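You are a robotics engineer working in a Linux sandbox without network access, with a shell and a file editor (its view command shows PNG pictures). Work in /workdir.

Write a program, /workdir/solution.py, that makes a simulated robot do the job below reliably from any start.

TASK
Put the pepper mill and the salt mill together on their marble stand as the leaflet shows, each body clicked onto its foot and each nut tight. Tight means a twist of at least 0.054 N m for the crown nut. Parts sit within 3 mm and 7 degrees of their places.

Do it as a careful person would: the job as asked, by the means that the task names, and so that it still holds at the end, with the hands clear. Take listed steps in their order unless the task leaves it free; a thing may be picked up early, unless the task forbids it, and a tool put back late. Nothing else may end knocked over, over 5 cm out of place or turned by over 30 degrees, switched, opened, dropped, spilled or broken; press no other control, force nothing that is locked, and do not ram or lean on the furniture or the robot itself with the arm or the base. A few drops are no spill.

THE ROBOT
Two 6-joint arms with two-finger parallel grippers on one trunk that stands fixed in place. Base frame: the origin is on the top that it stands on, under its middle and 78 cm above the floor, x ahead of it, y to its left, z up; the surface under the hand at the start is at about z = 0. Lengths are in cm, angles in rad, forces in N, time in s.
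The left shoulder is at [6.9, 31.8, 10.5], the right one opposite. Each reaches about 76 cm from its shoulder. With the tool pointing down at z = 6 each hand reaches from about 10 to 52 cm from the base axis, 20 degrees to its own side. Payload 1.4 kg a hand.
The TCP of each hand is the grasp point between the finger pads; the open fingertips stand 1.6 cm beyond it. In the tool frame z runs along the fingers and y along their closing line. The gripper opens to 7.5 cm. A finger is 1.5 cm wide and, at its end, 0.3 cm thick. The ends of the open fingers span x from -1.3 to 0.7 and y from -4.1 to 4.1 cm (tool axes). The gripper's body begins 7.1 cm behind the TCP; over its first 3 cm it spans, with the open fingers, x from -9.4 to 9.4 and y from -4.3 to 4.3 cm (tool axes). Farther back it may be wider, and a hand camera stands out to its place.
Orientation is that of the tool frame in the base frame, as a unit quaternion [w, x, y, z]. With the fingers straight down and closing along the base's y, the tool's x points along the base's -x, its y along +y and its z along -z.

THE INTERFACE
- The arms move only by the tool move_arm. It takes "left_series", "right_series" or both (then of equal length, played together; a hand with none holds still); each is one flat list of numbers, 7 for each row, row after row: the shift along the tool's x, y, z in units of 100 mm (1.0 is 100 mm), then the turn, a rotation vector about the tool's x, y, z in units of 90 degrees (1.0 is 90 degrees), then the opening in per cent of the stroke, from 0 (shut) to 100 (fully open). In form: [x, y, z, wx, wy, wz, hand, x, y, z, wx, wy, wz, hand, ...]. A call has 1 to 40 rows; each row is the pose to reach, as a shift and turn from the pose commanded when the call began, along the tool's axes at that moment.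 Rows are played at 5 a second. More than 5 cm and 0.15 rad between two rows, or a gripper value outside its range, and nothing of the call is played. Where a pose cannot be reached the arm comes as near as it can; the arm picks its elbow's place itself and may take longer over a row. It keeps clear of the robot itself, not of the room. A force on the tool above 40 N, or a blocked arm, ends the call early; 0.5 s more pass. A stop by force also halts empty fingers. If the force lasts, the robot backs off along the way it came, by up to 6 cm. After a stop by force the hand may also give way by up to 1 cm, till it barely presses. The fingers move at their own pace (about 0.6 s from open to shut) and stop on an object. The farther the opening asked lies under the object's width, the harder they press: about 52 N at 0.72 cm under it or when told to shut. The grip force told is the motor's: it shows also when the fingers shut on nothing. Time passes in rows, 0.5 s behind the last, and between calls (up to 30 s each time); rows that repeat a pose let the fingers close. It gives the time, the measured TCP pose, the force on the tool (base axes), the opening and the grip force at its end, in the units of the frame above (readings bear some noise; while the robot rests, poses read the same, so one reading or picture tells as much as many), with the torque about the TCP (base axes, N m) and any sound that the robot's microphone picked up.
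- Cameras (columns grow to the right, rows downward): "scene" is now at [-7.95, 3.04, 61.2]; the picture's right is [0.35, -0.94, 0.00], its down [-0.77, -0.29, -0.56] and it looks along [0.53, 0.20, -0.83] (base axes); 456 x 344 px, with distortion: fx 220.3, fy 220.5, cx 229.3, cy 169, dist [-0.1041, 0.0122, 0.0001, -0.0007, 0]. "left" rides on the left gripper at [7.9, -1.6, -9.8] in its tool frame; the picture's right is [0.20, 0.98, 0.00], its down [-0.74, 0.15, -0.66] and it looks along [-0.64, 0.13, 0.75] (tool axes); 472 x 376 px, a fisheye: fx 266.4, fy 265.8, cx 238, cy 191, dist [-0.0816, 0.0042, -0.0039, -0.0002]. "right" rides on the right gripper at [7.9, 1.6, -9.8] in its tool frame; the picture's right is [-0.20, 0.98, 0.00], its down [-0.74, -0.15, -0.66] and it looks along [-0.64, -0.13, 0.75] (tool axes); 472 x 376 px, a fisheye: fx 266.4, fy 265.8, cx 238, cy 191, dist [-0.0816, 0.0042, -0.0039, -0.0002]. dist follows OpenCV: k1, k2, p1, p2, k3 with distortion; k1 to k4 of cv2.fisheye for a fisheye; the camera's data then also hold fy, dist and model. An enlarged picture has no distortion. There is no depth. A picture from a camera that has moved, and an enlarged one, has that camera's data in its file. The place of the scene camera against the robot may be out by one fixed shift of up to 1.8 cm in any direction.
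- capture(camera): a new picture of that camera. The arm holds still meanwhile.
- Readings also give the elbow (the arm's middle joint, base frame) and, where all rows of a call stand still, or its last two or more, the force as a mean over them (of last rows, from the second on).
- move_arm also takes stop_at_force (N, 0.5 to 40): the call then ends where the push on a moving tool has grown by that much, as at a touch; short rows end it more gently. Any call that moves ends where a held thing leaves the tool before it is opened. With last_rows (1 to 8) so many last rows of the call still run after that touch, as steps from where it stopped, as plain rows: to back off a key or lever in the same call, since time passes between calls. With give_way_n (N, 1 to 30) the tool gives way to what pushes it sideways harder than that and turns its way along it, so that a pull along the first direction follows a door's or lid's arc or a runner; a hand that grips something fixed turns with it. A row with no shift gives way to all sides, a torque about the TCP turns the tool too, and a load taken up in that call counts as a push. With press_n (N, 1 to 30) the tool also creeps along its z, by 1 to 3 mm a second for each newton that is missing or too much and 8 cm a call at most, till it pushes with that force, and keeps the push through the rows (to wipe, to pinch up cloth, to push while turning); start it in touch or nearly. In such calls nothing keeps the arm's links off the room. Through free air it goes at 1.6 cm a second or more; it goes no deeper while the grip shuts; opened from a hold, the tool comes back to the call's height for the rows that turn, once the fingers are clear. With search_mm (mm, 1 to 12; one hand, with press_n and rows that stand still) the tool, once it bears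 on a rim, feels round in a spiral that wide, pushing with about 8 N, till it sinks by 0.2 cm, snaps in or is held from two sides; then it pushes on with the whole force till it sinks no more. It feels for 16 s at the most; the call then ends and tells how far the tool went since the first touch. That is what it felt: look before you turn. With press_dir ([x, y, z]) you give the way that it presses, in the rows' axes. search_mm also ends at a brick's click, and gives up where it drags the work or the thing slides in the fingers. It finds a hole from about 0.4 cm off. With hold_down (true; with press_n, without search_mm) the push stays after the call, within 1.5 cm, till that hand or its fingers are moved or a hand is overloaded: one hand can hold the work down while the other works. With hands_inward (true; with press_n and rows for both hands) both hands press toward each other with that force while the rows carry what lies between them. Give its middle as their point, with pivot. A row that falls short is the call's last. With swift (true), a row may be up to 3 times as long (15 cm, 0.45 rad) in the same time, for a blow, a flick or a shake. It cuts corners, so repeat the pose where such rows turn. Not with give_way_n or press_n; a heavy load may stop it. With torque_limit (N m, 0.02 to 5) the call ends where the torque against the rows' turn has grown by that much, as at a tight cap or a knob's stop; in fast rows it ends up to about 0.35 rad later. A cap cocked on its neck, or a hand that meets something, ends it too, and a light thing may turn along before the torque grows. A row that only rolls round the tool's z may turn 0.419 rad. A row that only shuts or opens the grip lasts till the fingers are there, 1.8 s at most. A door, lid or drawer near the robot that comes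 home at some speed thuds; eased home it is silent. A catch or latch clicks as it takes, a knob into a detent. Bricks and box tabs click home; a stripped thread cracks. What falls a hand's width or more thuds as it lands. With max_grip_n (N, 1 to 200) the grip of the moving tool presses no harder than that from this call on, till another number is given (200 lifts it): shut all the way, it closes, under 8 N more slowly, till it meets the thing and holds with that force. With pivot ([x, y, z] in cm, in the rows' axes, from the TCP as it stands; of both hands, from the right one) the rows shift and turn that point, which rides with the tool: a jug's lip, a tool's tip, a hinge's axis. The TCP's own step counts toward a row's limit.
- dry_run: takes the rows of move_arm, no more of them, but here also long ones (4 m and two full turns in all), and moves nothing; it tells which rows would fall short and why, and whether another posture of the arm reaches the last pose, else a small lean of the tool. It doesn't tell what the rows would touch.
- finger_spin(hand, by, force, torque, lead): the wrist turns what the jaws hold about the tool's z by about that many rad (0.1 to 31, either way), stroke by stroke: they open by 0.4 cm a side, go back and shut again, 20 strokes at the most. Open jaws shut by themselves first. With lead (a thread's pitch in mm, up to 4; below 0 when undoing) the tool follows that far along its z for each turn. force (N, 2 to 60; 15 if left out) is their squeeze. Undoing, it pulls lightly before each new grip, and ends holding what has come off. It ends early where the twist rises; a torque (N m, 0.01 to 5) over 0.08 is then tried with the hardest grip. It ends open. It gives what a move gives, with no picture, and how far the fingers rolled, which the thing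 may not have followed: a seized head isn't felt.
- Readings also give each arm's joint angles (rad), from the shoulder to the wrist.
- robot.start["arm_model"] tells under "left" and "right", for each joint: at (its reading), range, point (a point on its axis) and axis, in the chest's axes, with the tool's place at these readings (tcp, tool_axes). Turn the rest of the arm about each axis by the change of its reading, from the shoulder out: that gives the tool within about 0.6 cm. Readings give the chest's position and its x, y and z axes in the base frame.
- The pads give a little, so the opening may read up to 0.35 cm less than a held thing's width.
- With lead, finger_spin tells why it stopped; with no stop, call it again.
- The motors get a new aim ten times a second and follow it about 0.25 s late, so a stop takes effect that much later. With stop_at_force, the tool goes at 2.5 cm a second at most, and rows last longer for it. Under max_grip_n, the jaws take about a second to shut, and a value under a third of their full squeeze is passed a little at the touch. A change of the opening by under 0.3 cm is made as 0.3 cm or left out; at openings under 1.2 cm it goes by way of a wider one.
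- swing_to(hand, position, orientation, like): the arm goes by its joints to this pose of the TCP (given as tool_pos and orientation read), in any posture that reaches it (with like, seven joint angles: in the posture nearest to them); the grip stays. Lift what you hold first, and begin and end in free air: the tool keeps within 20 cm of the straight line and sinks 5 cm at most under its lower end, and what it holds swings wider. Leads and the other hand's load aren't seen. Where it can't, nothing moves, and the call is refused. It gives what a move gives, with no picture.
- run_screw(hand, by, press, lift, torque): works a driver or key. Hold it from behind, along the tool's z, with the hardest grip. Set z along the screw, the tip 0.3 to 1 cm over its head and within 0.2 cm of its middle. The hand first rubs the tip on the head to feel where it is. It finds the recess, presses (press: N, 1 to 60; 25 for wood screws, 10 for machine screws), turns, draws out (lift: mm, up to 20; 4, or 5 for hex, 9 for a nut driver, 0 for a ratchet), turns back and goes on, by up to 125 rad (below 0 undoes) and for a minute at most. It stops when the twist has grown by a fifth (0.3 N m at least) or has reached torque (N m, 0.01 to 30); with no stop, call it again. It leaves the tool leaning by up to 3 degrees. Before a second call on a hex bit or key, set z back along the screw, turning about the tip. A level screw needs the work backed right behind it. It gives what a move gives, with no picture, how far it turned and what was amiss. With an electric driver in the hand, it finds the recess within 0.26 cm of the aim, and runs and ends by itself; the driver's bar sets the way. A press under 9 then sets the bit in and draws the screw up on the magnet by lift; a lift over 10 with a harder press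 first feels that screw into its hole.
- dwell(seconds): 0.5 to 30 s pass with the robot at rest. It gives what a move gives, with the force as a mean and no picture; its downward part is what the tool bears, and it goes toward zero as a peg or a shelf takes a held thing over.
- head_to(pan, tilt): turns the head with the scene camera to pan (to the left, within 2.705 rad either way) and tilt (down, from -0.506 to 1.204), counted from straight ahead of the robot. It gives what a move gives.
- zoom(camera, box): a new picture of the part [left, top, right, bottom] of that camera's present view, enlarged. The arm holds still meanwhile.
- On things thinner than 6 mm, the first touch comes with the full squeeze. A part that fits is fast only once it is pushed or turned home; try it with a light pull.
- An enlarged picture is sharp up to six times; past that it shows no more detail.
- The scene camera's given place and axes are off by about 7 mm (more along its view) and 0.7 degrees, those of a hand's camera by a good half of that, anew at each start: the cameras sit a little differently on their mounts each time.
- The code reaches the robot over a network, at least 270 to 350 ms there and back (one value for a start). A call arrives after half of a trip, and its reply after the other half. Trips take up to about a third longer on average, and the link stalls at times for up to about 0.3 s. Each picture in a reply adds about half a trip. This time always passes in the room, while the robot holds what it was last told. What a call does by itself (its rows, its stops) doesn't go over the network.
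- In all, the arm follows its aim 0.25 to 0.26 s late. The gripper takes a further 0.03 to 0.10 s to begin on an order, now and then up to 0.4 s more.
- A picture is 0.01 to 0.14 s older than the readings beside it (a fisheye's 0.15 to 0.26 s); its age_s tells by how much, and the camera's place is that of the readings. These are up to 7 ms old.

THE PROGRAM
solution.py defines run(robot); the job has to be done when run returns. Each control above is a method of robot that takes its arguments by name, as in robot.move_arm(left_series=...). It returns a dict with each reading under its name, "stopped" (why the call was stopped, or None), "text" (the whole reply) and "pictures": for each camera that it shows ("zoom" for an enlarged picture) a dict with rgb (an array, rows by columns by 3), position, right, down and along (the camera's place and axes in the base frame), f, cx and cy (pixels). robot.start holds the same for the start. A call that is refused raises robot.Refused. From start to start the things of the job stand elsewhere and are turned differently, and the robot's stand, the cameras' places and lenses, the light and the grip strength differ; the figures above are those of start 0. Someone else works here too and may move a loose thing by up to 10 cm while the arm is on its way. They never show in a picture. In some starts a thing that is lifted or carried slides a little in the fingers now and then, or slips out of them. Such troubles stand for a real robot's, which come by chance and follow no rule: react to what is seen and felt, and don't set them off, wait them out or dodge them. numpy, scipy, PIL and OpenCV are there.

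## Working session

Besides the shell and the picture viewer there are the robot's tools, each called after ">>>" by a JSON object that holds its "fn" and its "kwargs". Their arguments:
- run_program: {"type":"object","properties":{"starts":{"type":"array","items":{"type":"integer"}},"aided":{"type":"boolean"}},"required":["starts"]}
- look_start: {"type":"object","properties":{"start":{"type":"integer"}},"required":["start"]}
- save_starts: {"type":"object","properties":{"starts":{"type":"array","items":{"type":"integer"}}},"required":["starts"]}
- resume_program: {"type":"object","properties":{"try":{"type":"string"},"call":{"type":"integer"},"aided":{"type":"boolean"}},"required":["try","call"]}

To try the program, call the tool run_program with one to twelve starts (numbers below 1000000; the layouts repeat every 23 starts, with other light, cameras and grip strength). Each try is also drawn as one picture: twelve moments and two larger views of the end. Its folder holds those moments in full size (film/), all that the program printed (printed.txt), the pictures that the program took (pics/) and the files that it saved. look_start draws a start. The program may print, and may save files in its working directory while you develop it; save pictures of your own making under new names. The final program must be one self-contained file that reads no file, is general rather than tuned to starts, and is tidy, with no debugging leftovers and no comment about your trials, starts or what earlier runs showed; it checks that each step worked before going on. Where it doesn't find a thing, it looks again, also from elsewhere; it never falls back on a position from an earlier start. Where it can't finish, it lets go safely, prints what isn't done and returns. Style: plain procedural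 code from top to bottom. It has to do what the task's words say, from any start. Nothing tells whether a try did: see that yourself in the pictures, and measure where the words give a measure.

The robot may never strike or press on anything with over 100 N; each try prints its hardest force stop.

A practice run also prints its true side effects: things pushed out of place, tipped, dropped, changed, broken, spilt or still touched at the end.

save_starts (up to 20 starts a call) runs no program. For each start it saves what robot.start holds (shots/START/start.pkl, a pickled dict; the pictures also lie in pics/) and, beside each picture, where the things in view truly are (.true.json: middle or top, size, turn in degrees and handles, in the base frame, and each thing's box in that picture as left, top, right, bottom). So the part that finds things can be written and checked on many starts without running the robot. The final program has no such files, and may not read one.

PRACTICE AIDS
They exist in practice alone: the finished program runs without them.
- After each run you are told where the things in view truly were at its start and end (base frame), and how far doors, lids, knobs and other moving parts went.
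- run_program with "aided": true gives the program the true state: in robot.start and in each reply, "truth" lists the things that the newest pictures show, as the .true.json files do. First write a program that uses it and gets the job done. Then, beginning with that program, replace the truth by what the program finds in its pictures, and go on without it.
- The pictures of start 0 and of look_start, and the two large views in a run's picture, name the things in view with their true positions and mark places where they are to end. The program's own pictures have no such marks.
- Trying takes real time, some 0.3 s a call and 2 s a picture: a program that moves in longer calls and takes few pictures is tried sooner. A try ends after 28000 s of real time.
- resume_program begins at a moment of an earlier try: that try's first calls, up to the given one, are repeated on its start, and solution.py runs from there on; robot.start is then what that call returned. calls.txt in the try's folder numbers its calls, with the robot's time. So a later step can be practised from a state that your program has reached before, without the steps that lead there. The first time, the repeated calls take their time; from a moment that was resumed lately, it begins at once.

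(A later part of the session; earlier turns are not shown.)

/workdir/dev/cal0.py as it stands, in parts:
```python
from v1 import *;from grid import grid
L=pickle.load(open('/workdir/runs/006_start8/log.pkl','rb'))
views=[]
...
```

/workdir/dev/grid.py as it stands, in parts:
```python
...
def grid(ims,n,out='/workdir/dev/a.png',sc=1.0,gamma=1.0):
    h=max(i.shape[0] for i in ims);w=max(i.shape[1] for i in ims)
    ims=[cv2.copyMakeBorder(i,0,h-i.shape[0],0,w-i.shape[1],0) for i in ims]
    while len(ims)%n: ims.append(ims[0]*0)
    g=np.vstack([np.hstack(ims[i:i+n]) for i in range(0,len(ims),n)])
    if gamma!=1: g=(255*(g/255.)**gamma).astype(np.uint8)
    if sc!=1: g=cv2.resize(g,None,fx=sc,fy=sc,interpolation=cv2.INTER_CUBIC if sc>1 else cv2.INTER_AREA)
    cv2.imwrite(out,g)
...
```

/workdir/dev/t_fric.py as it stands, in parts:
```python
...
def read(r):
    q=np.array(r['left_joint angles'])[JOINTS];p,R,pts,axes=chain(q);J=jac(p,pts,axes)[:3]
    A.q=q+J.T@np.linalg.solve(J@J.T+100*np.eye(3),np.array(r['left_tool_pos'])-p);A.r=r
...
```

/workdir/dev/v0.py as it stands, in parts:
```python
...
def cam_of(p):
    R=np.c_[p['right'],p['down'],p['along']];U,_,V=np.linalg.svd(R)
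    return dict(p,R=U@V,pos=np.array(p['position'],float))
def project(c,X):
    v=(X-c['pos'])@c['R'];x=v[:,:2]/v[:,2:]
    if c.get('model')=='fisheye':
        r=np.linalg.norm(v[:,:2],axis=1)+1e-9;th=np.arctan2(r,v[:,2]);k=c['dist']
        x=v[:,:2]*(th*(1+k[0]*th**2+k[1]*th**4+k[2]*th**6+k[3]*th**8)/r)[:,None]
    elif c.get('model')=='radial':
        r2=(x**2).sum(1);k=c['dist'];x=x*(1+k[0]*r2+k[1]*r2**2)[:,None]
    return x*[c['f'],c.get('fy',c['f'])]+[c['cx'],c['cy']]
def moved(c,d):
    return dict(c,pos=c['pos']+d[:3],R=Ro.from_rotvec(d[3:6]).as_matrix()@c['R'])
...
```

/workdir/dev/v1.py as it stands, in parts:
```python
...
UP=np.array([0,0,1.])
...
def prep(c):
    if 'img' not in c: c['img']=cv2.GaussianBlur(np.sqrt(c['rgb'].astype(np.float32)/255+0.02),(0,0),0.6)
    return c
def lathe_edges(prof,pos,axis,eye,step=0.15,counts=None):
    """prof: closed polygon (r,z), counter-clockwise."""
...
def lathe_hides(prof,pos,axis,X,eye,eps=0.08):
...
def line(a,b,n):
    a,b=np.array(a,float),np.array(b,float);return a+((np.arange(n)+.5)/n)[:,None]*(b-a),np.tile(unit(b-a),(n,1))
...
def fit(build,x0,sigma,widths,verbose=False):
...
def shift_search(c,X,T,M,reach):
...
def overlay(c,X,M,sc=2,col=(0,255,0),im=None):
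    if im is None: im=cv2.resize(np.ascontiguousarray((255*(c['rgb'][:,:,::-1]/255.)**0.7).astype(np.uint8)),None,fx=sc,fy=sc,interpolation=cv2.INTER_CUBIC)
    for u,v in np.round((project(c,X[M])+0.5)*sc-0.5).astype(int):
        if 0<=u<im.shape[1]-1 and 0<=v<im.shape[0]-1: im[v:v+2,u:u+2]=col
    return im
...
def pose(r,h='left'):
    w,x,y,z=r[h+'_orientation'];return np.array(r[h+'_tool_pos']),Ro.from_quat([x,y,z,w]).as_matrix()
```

View /workdir/dev/a.png

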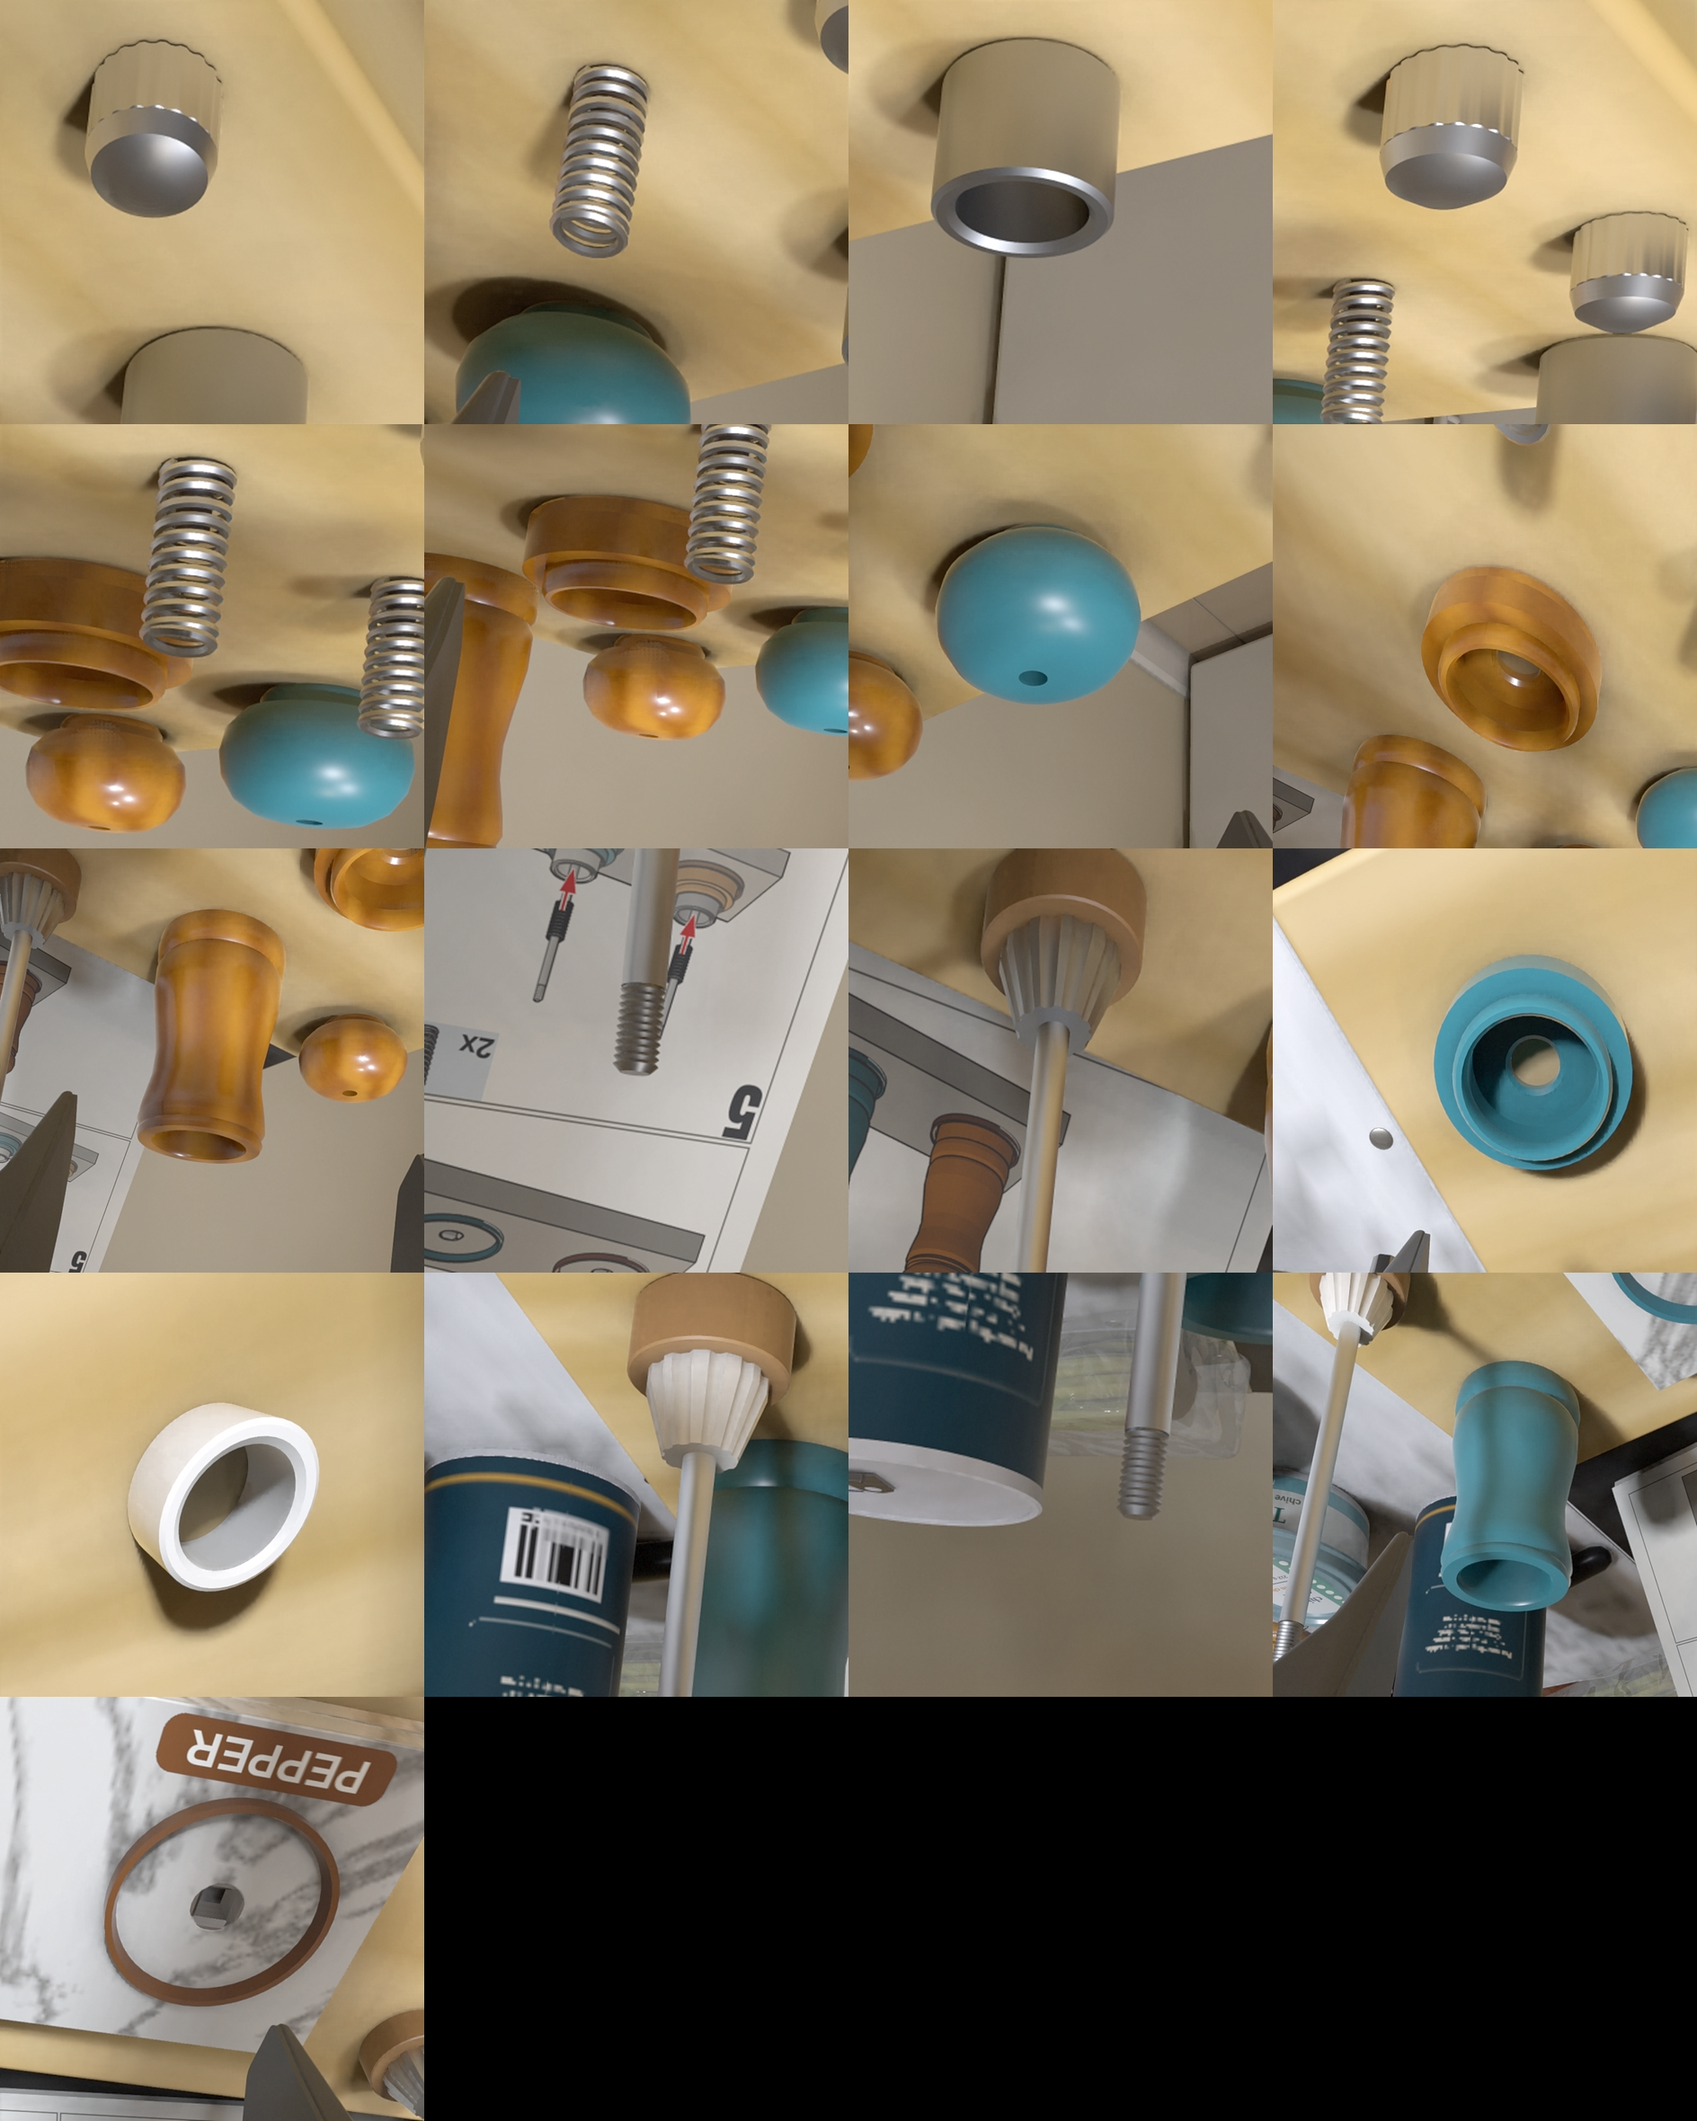

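```bash
cd /workdir/dev
cat > prof.py <<'E'
from v1 import *;from grid import grid
PROF=dict(
 nut=[(0,0),(.84,0),(.84,1.05),(.7,1.35),(.38,1.52),(0,1.6)],
 spring=[(.42,0),(.6,0),(.6,2.8),(.42,2.8)],
 ring=[(1.2,0),(1.6,0),(1.6,2.5),(1.5,2.6),(1.2,2.6)],
 foot=[(.65,0),(2.5,0),(2.5,1.2),(2.02,1.2),(2.02,1.75),(1.9,1.9),(1.68,1.9),(1.68,.4),(.65,.4)],
 head=[(.38,0),(1.55,0),(1.55,.45),(2.0,.5),(2.4,1.0),(2.55,1.6),(2.4,2.2),(1.95,2.8),(1.2,3.15),(.38,3.3)],
 body=[(2.05,0),(2.5,0),(2.5,1.0),(2.38,1.15),(2.5,1.6),(2.45,2.6),(2.2,4.0),(2.0,5.3),(2.05,6.3),(2.25,7.4),(2.25,7.9),(2.1,8.2),(1.65,8.2),(1.65,1)],
 shaft=[(0,0),(.35,0),(.35,1.1),(1.1,1.1),(1.1,1.4),(.62,3.1),(.35,3.1),(.35,12.6),(.29,12.6),(.29,13.9),(.2,14),(0,14)],
 holder=[(1.15,0),(1.45,0),(1.45,1.25),(1.15,1.3)])
TH=dict(n1=('nut',23.3,53.7),n2=('nut',23.3,48.2),s1=('spring',28.5,53.7),s2=('spring',28.5,48.2),r1=('ring',26,59.7),r2=('ring',26.5,24.7),f1=('foot',35,51.2),f2=('foot',26.5,15.7),h1=('head',43.5,59.4),h2=('head',35,59.4),b1=('body',43.5,51.2),b2=('body',43.5,15),x1=('shaft',44.5,43.8),x2=('shaft',35.7,15),o1=('holder',44.5,43.8),o2=('holder',35.7,15))
L=pickle.load(open('/workdir/runs/008_start3/log.pkl','rb'))
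cams=[prep(cam_of(r['pictures']['zoom'])) for t,r in L]
for c,(t,r) in zip(cams,L): c['read']=r['read']
USE=[(0,'n1'),(3,'n2'),(1,'s1'),(4,'s2'),(2,'r1'),(12,'r2'),(5,'f1'),(7,'f1'),(11,'f2'),(4,'h1'),(4,'h2'),(5,'h1'),(6,'h2'),(8,'h1'),(8,'b1'),(15,'b2'),(9,'x1'),(10,'x1'),(13,'x2'),(14,'x2'),(10,'o1'),(13,'o2')]
def place(n): k,x,y=TH[n];return np.array([x,y,3.65 if k=='shaft' else 3.6])
cache={}
def view(key,c,n,prof,vis):
    P,T,M,cnt=lathe_edges(prof,place(n),UP,c['pos'],step=0.08,counts=None if vis else cache[key])
    if vis:
        cache[key]=cnt;i=np.nonzero(M)[0];h=lathe_hides(prof,place(n),UP,P[i],c['pos'])
        for m in TH:
            if m!=n: h|=lathe_hides(PROF[TH[m][0]],place(m),UP,P[i],c['pos'])
        h|=P[i,2]<3.59
        M[i[h]]=False
    return c,P,T,M
def about(c,n,x):
    Q=Ro.from_rotvec(x[3:]).as_matrix();o=place(n)+[0,0,PROF[TH[n][0]][-1][1]*.5]
    return dict(c,pos=o+Q@(c['pos']-o)+x[:3],R=Q@c['R'])
if __name__=='__main__':
  ims=[];out={}
  for kind in PROF:
    use=[(i,n) for i,n in USE if TH[n][0]==kind];cs=[];p0=np.array(PROF[kind],float)
    for i,n in use:
        c=cams[i];d,s=shift_search(*view(0,c,n,p0,True),90);c=moved(c,np.r_[0,0,0,c['R']@np.array([d[1],-d[0],0])/c['f']])
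        x,q,_=fit(lambda x,v:[view(0,about(c,n,x),n,p0,v)],np.zeros(6),[.5,.5,.5,.04,.04,.04],[12,10,8,6,5,4]);cs.append(about(c,n,x))
    sg=np.full(p0.shape,.06);sg[(p0[:,0]==p0[:,0].max())|(p0[:,0]==0),0]=.005;sg[(p0[:,1]==0)|(p0[:,1]==p0[:,1].max()),1]=.005;m=p0.size
    x,q,cov=fit(lambda x,v:[view(k,about(c,n,x[m+6*k:m+6*k+6]),n,x[:m].reshape(-1,2),v) for k,(c,(i,n)) in enumerate(zip(cs,use))],np.r_[p0.ravel(),np.zeros(6*len(cs))],np.r_[sg.ravel(),[.3,.3,.3,.02,.02,.02]*len(cs)],[8,6,5,4,3,3])
    p=x[:m].reshape(-1,2);print(kind,round(q,2),[tuple(v) for v in np.round(p,2).tolist()])
    for k,(c,(i,n)) in enumerate(zip(cs,use)):
        c,P,T,M=view(0,about(c,n,x[m+6*k:m+6*k+6]),n,p,True);im=overlay(c,P,M);uv=project(c,P[M]);lo=np.maximum(uv.min(0)*2-20,0).astype(int);hi=(uv.max(0)*2+20).astype(int);im=im[lo[1]:hi[1],lo[0]:hi[0]];s=400/max(im.shape[:2]);ims.append(cv2.resize(im,None,fx=s,fy=s,interpolation=cv2.INTER_AREA))
  grid([ims[k] for k in (0,1,3,4,5,6,7,8,9,10,12,13,14,15,16,17,18,19,20,21)],5,sc=0.9)
E
time python3 prof.py
```

```text
nut 0.88 [(0.0, 0.0), (0.84, 0.0), (0.84, 1.02), (0.74, 1.31), (0.38, 1.52), (0.0, 1.6)]
spring 0.5 [(0.42, 0.0), (0.6, 0.0), (0.6, 2.8), (0.45, 2.8)]
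ring 0.29 [(1.2, -0.0), (1.6, 0.0), (1.6, 2.55), (1.5, 2.6), (1.21, 2.6)]
foot 0.57 [(0.66, -0.0), (2.5, 0.0), (2.5, 1.29), (1.98, 1.29), (1.99, 1.74), (1.89, 1.9), (1.75, 1.9), (1.66, 0.39), (0.64, 0.34)]
head 0.86 [(0.38, 0.0), (1.5, -0.0), (1.57, 0.48), (2.02, 0.58), (2.41, 1.05), (2.55, 1.63), (2.43, 2.27), (2.04, 2.82), (1.26, 3.2), (0.34, 3.3)]
body 0.85 [(2.05, 0.0), (2.5, 0.0), (2.5, 1.0), (2.43, 1.14), (2.5, 1.6), (2.44, 2.59), (2.19, 4.0), (2.06, 5.29), (2.2, 6.27), (2.42, 7.39), (2.33, 7.91), (2.28, 8.2), (1.77, 8.2), (1.65, 1.0)]
shaft 0.57 [(0.0, 0.0), (0.35, 0.0), (0.35, 1.1), (1.1, 1.1), (1.1, 1.42), (0.7, 3.09), (0.3, 3.09), (0.3, 12.6), (0.3, 12.59), (0.28, 13.9), (0.2, 14.0), (0.0, 14.0)]
holder 0.31 [(1.15, 0.0), (1.45, 0.0), (1.45, 1.24), (1.14, 1.3)]
real	0m18.874s
user	0m20.357s
sys	0m0.883s
```

View /workdir/dev/a.png

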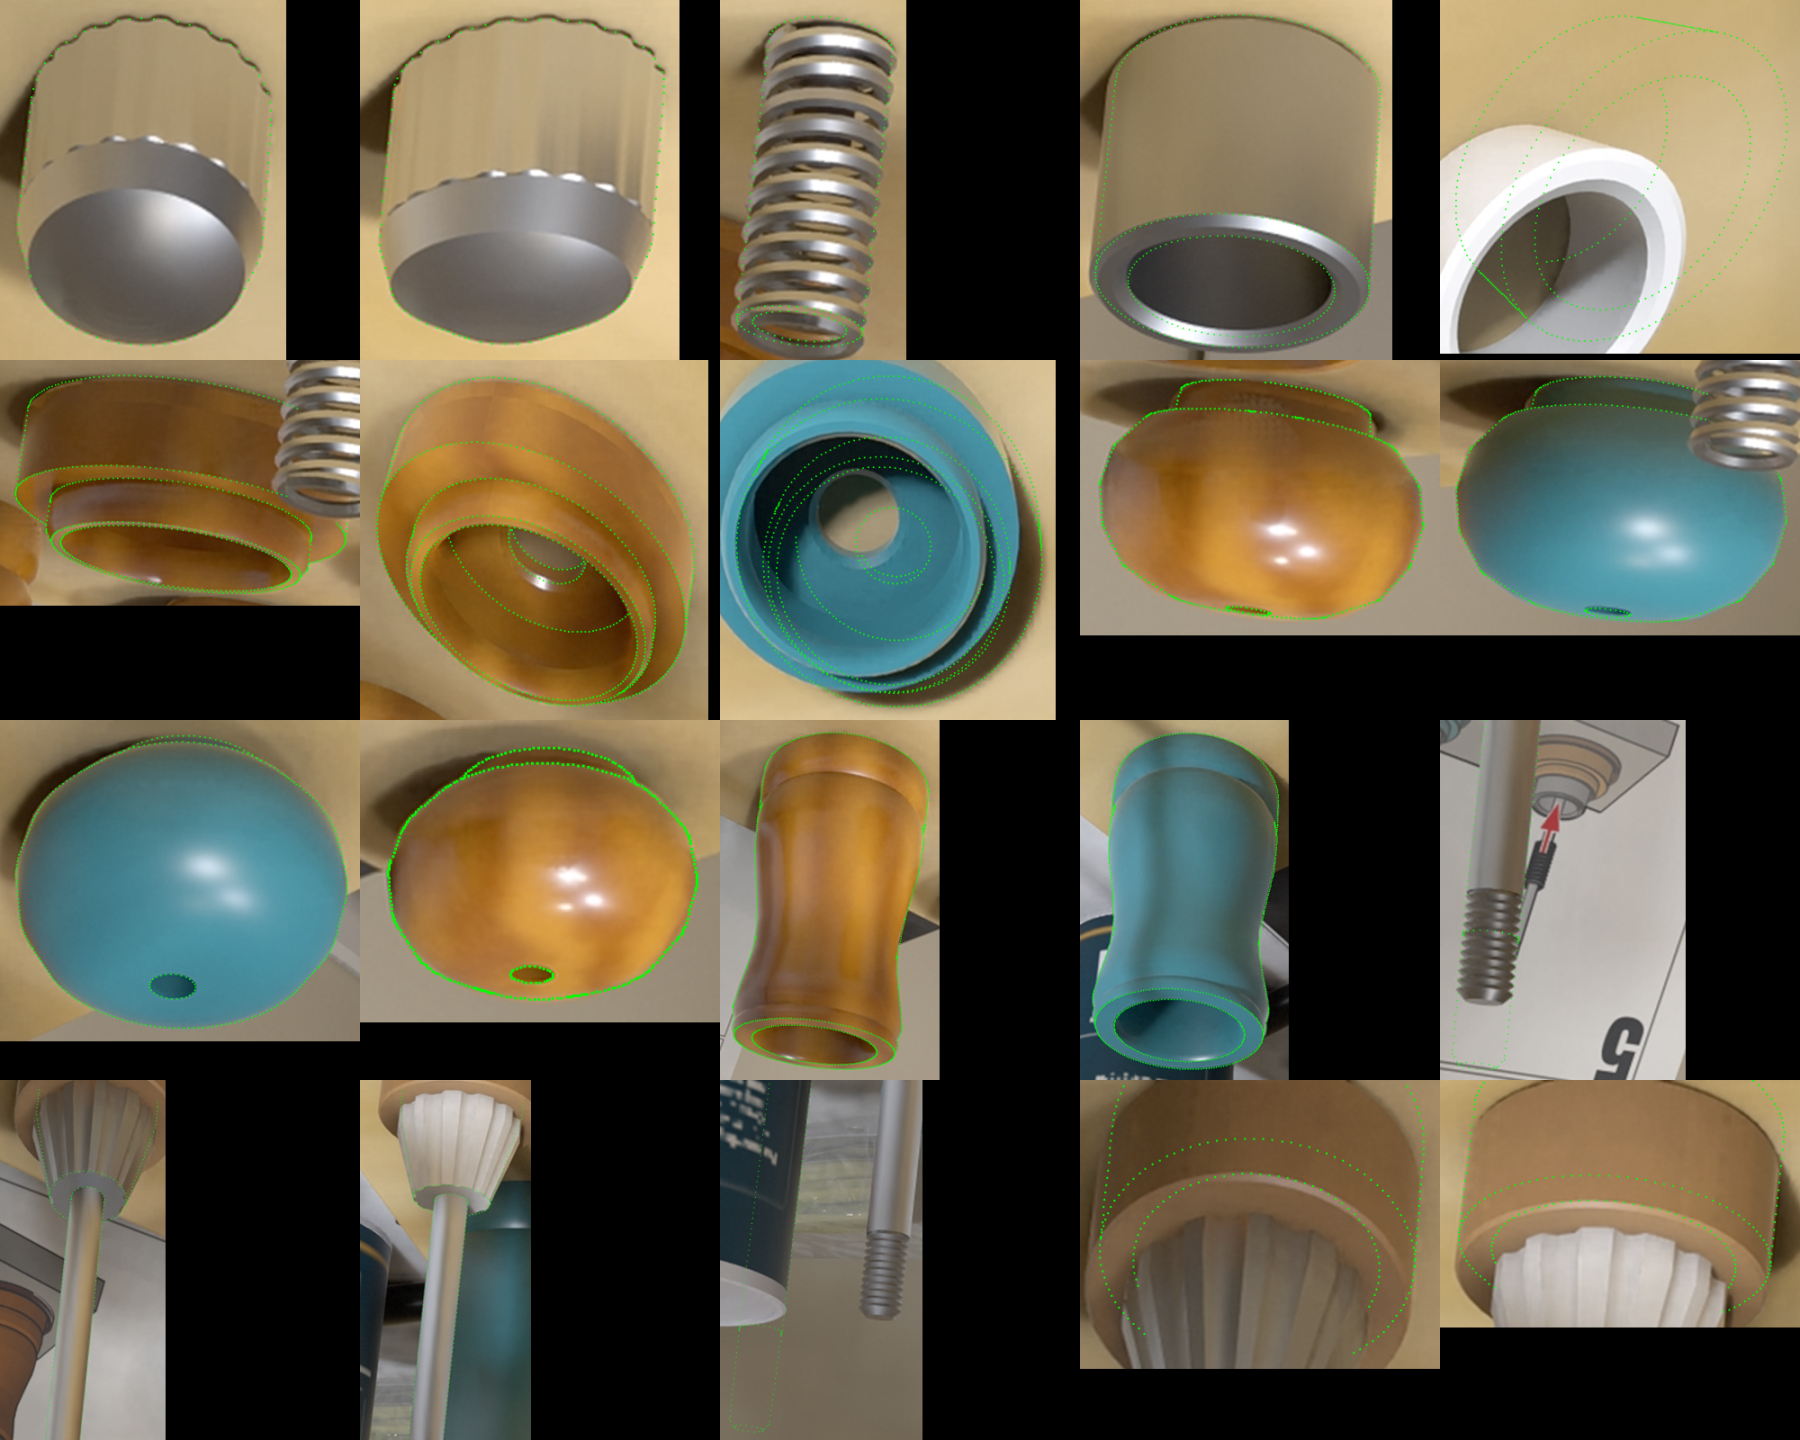

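```bash
cd /workdir/dev
cat > fing.py <<'E'
from v1 import *;from grid import grid
L=pickle.load(open('/workdir/runs/006_start8/log.pkl','rb'))
V=[]
for t,r in L:
    if t=='m': last=r
    if t=='left' and 'zoom' in r['pictures']: V.append([prep(cam_of(r['pictures']['zoom'])),last])
for v,w in zip(V,(7.5,3.0,0.0)):
    c,r=v;P,R=pose(r);v[0]=dict(c,pos=R.T@(c['pos']-P),R=R.T@c['R']);print(v[0]['pos'],r['left_gripper_width']);v[1]=w
Z=[1.6,0.6,-0.6,-2.0,-4.0,-6.0]
F=np.array([(.35,-.35,0,.25),(.42,-1.0,0,.42),(.5,-1.9,0.02,.65),(.6,-3.0,.06,1.3),(.75,-5,.12,2.3),(.9,-8,.2,3.0)])
def edges(c,F,w,vis=True):
    P=[];T=[];M=[]
    for sg in (1,-1):
        ring=np.array([[(xh,sg*(w/2+yi),z),(xh,sg*(w/2+yo),z),(xl,sg*(w/2+yo),z),(xl,sg*(w/2+yi),z)] for (xh,xl,yi,yo),z in zip(F,Z)])
        for a,b in zip(ring[:-1],ring[1:]):
            mid=(a.mean(0)+b.mean(0))/2;N=np.array([np.cross(a[(k+1)%4]-a[k],b[k]-a[k]) for k in range(4)]);N*=np.sign(((a-mid)*N).sum(1))[:,None];f=((c['pos']-a)*N).sum(1)>0
            for k in range(4):
                p,t=line(a[k],b[k],12);P.append(p);T.append(t);M.append(np.full(12,f[k]^f[k-1]))
            if a[0,2]==Z[0]:
                for k in range(4):
                    p,t=line(a[k],a[(k+1)%4],5);P.append(p);T.append(t);M.append(np.full(5,f[k]))
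    P,T,M=np.vstack(P),np.vstack(T),np.concatenate(M)
    if w==0: M&=abs(P[:,1])>0.22
    return c,P,T,M
x=np.r_[np.zeros(3),F.ravel()]
x[:3]=fit(lambda x,v:[edges(dict(c,pos=c['pos']+x),F,w) for c,w in V],np.zeros(3),[.3]*3,[20,15,12,10,8])[0]
sg=np.r_[[.3]*3,.002,.1,.01,.1,np.repeat([.1,.15,.2,.3,.4],4)*np.tile([.4,2,.3,1],5)]
x,q,_=fit(lambda x,v:[edges(dict(c,pos=c['pos']+x[:3]),x[3:].reshape(-1,4),w) for c,w in V],x,sg,[20,15,12,10,8,6,5,4,3,2],True)
print(x[:3]);print(x[3:].reshape(-1,4))
grid([overlay(*[edges(dict(c,pos=c['pos']+x[:3]),x[3:].reshape(-1,4),w)[k] for k in (0,1,3)]) for c,w in V],3,sc=0.65)
E
python3 fing.py
```

```text
[ 7.78 -1.6  -9.86] 7.51
[ 7.81 -1.55 -9.83] 2.97
[ 7.81 -1.54 -9.83] 0.0
20 551 1.3393854071797984 0.37644678
15 564 1.02008792631158 0.48605525
12 566 0.9218181217555459 0.53143936
10 567 0.8527049086652239 0.5585221
8 567 0.8332331302958499 0.5748137
6 567 0.7694981865722326 0.5925202
5 567 0.6988587354520364 0.5907025
4 567 0.6319918182171046 0.60003316
3 572 0.5499150698510032 0.5964441
2 572 0.5029282627831156 0.59573084
[-0.16  0.01 -0.68]
[[ 0.35 -0.36 -0.    0.3 ]
 [ 0.45 -1.14 -0.05  0.39]
 [ 0.48 -2.17 -0.02  0.57]
 [ 0.57 -3.47  0.07  0.92]
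 [ 0.72 -5.23  0.18  1.64]
 [ 0.78 -7.98  0.2   2.45]]
```

View /workdir/dev/a.png

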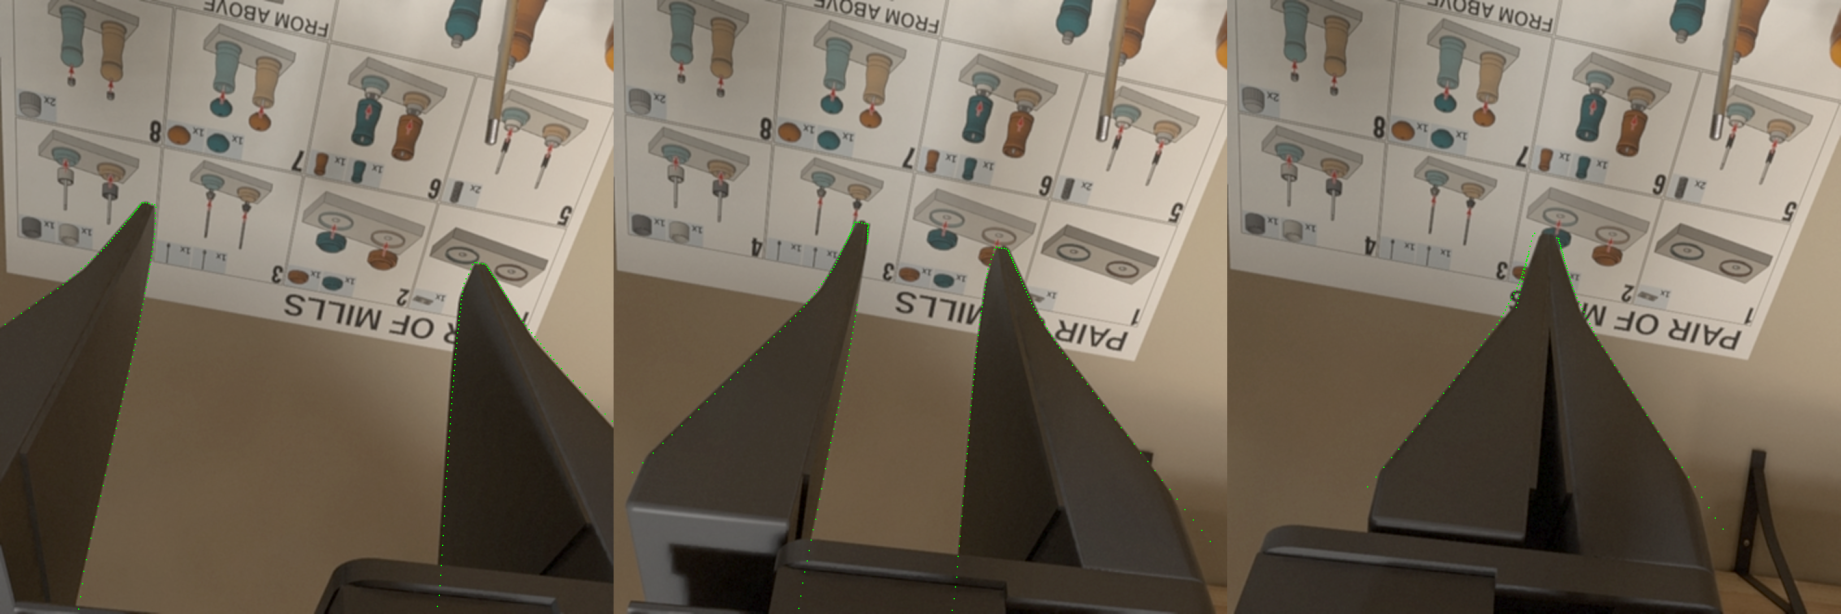

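```bash
cd /workdir/dev; python3 - <<'E'
import os
exec(open('fing.py').read().split("x=np.r_[np.zeros(3)")[0])
F=np.array([[0.35,-0.36,0,0.3],[0.45,-1.14,-0.05,0.39],[0.48,-2.17,-0.02,0.57],[0.57,-3.47,0.07,0.92],[0.72,-5.23,0.18,1.64],[0.78,-7.98,0.2,2.45]])
X=[];N=[]
for s in sorted(os.listdir('../shots')):
    if not os.path.exists(f'../shots/{s}/start.pkl'): continue
    r=pickle.load(open(f'../shots/{s}/start.pkl','rb'));c=prep(cam_of(r['pictures']['left']));P,R=pose(r);c=dict(c,pos=R.T@(c['pos']-P),R=R.T@c['R'])
    x,q,_=fit(lambda x,v:[edges(dict(c,pos=c['pos']+x),F,7.5)],np.zeros(3),[.4]*3,[14,12,10,8,6,4,3,2]);X.append(x);N.append(np.r_[c['pos'],c['f'],c['dist'][0],q])
X=np.array(X);print(np.c_[X,N][:10]);print(np.median(X,0),X.std(0),np.std(N,0))
E
```

```text
[ 7.78 -1.6  -9.86] 7.51
[ 7.81 -1.55 -9.83] 2.97
[ 7.81 -1.54 -9.83] 0.0
[[ -0.69   0.43   0.49   7.89  -1.62  -9.86 266.4   -0.08   0.85]
 [ -0.1    0.18  -0.25   7.84  -1.69  -9.86 266.4   -0.08   0.81]
 [ -0.42  -0.17   0.02   7.83  -1.65  -9.84 266.4   -0.08   0.75]
 [ -0.08   0.19  -0.07   7.84  -1.64  -9.87 266.4   -0.08   0.85]
 [ -0.18   0.19   0.02   7.82  -1.62  -9.89 266.4   -0.08   0.42]
 [  0.21  -0.01  -0.18   7.86  -1.56  -9.89 266.4   -0.08   0.75]
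 [  0.18  -0.49  -0.04   7.89  -1.67  -9.89 266.4   -0.08   0.81]
 [ -0.56   0.19   0.61   7.88  -1.68  -9.89 266.4   -0.08   0.79]
 [  0.04   0.24  -0.4    7.82  -1.66  -9.88 266.4   -0.08   0.56]
 [ -0.     0.05   0.1    7.88  -1.62  -9.86 266.4   -0.08   0.87]]
[-0.12  0.03  0.01] [0.3  0.25 0.34] [0.03 0.04 0.02 0.   0.   0.1 ]
```

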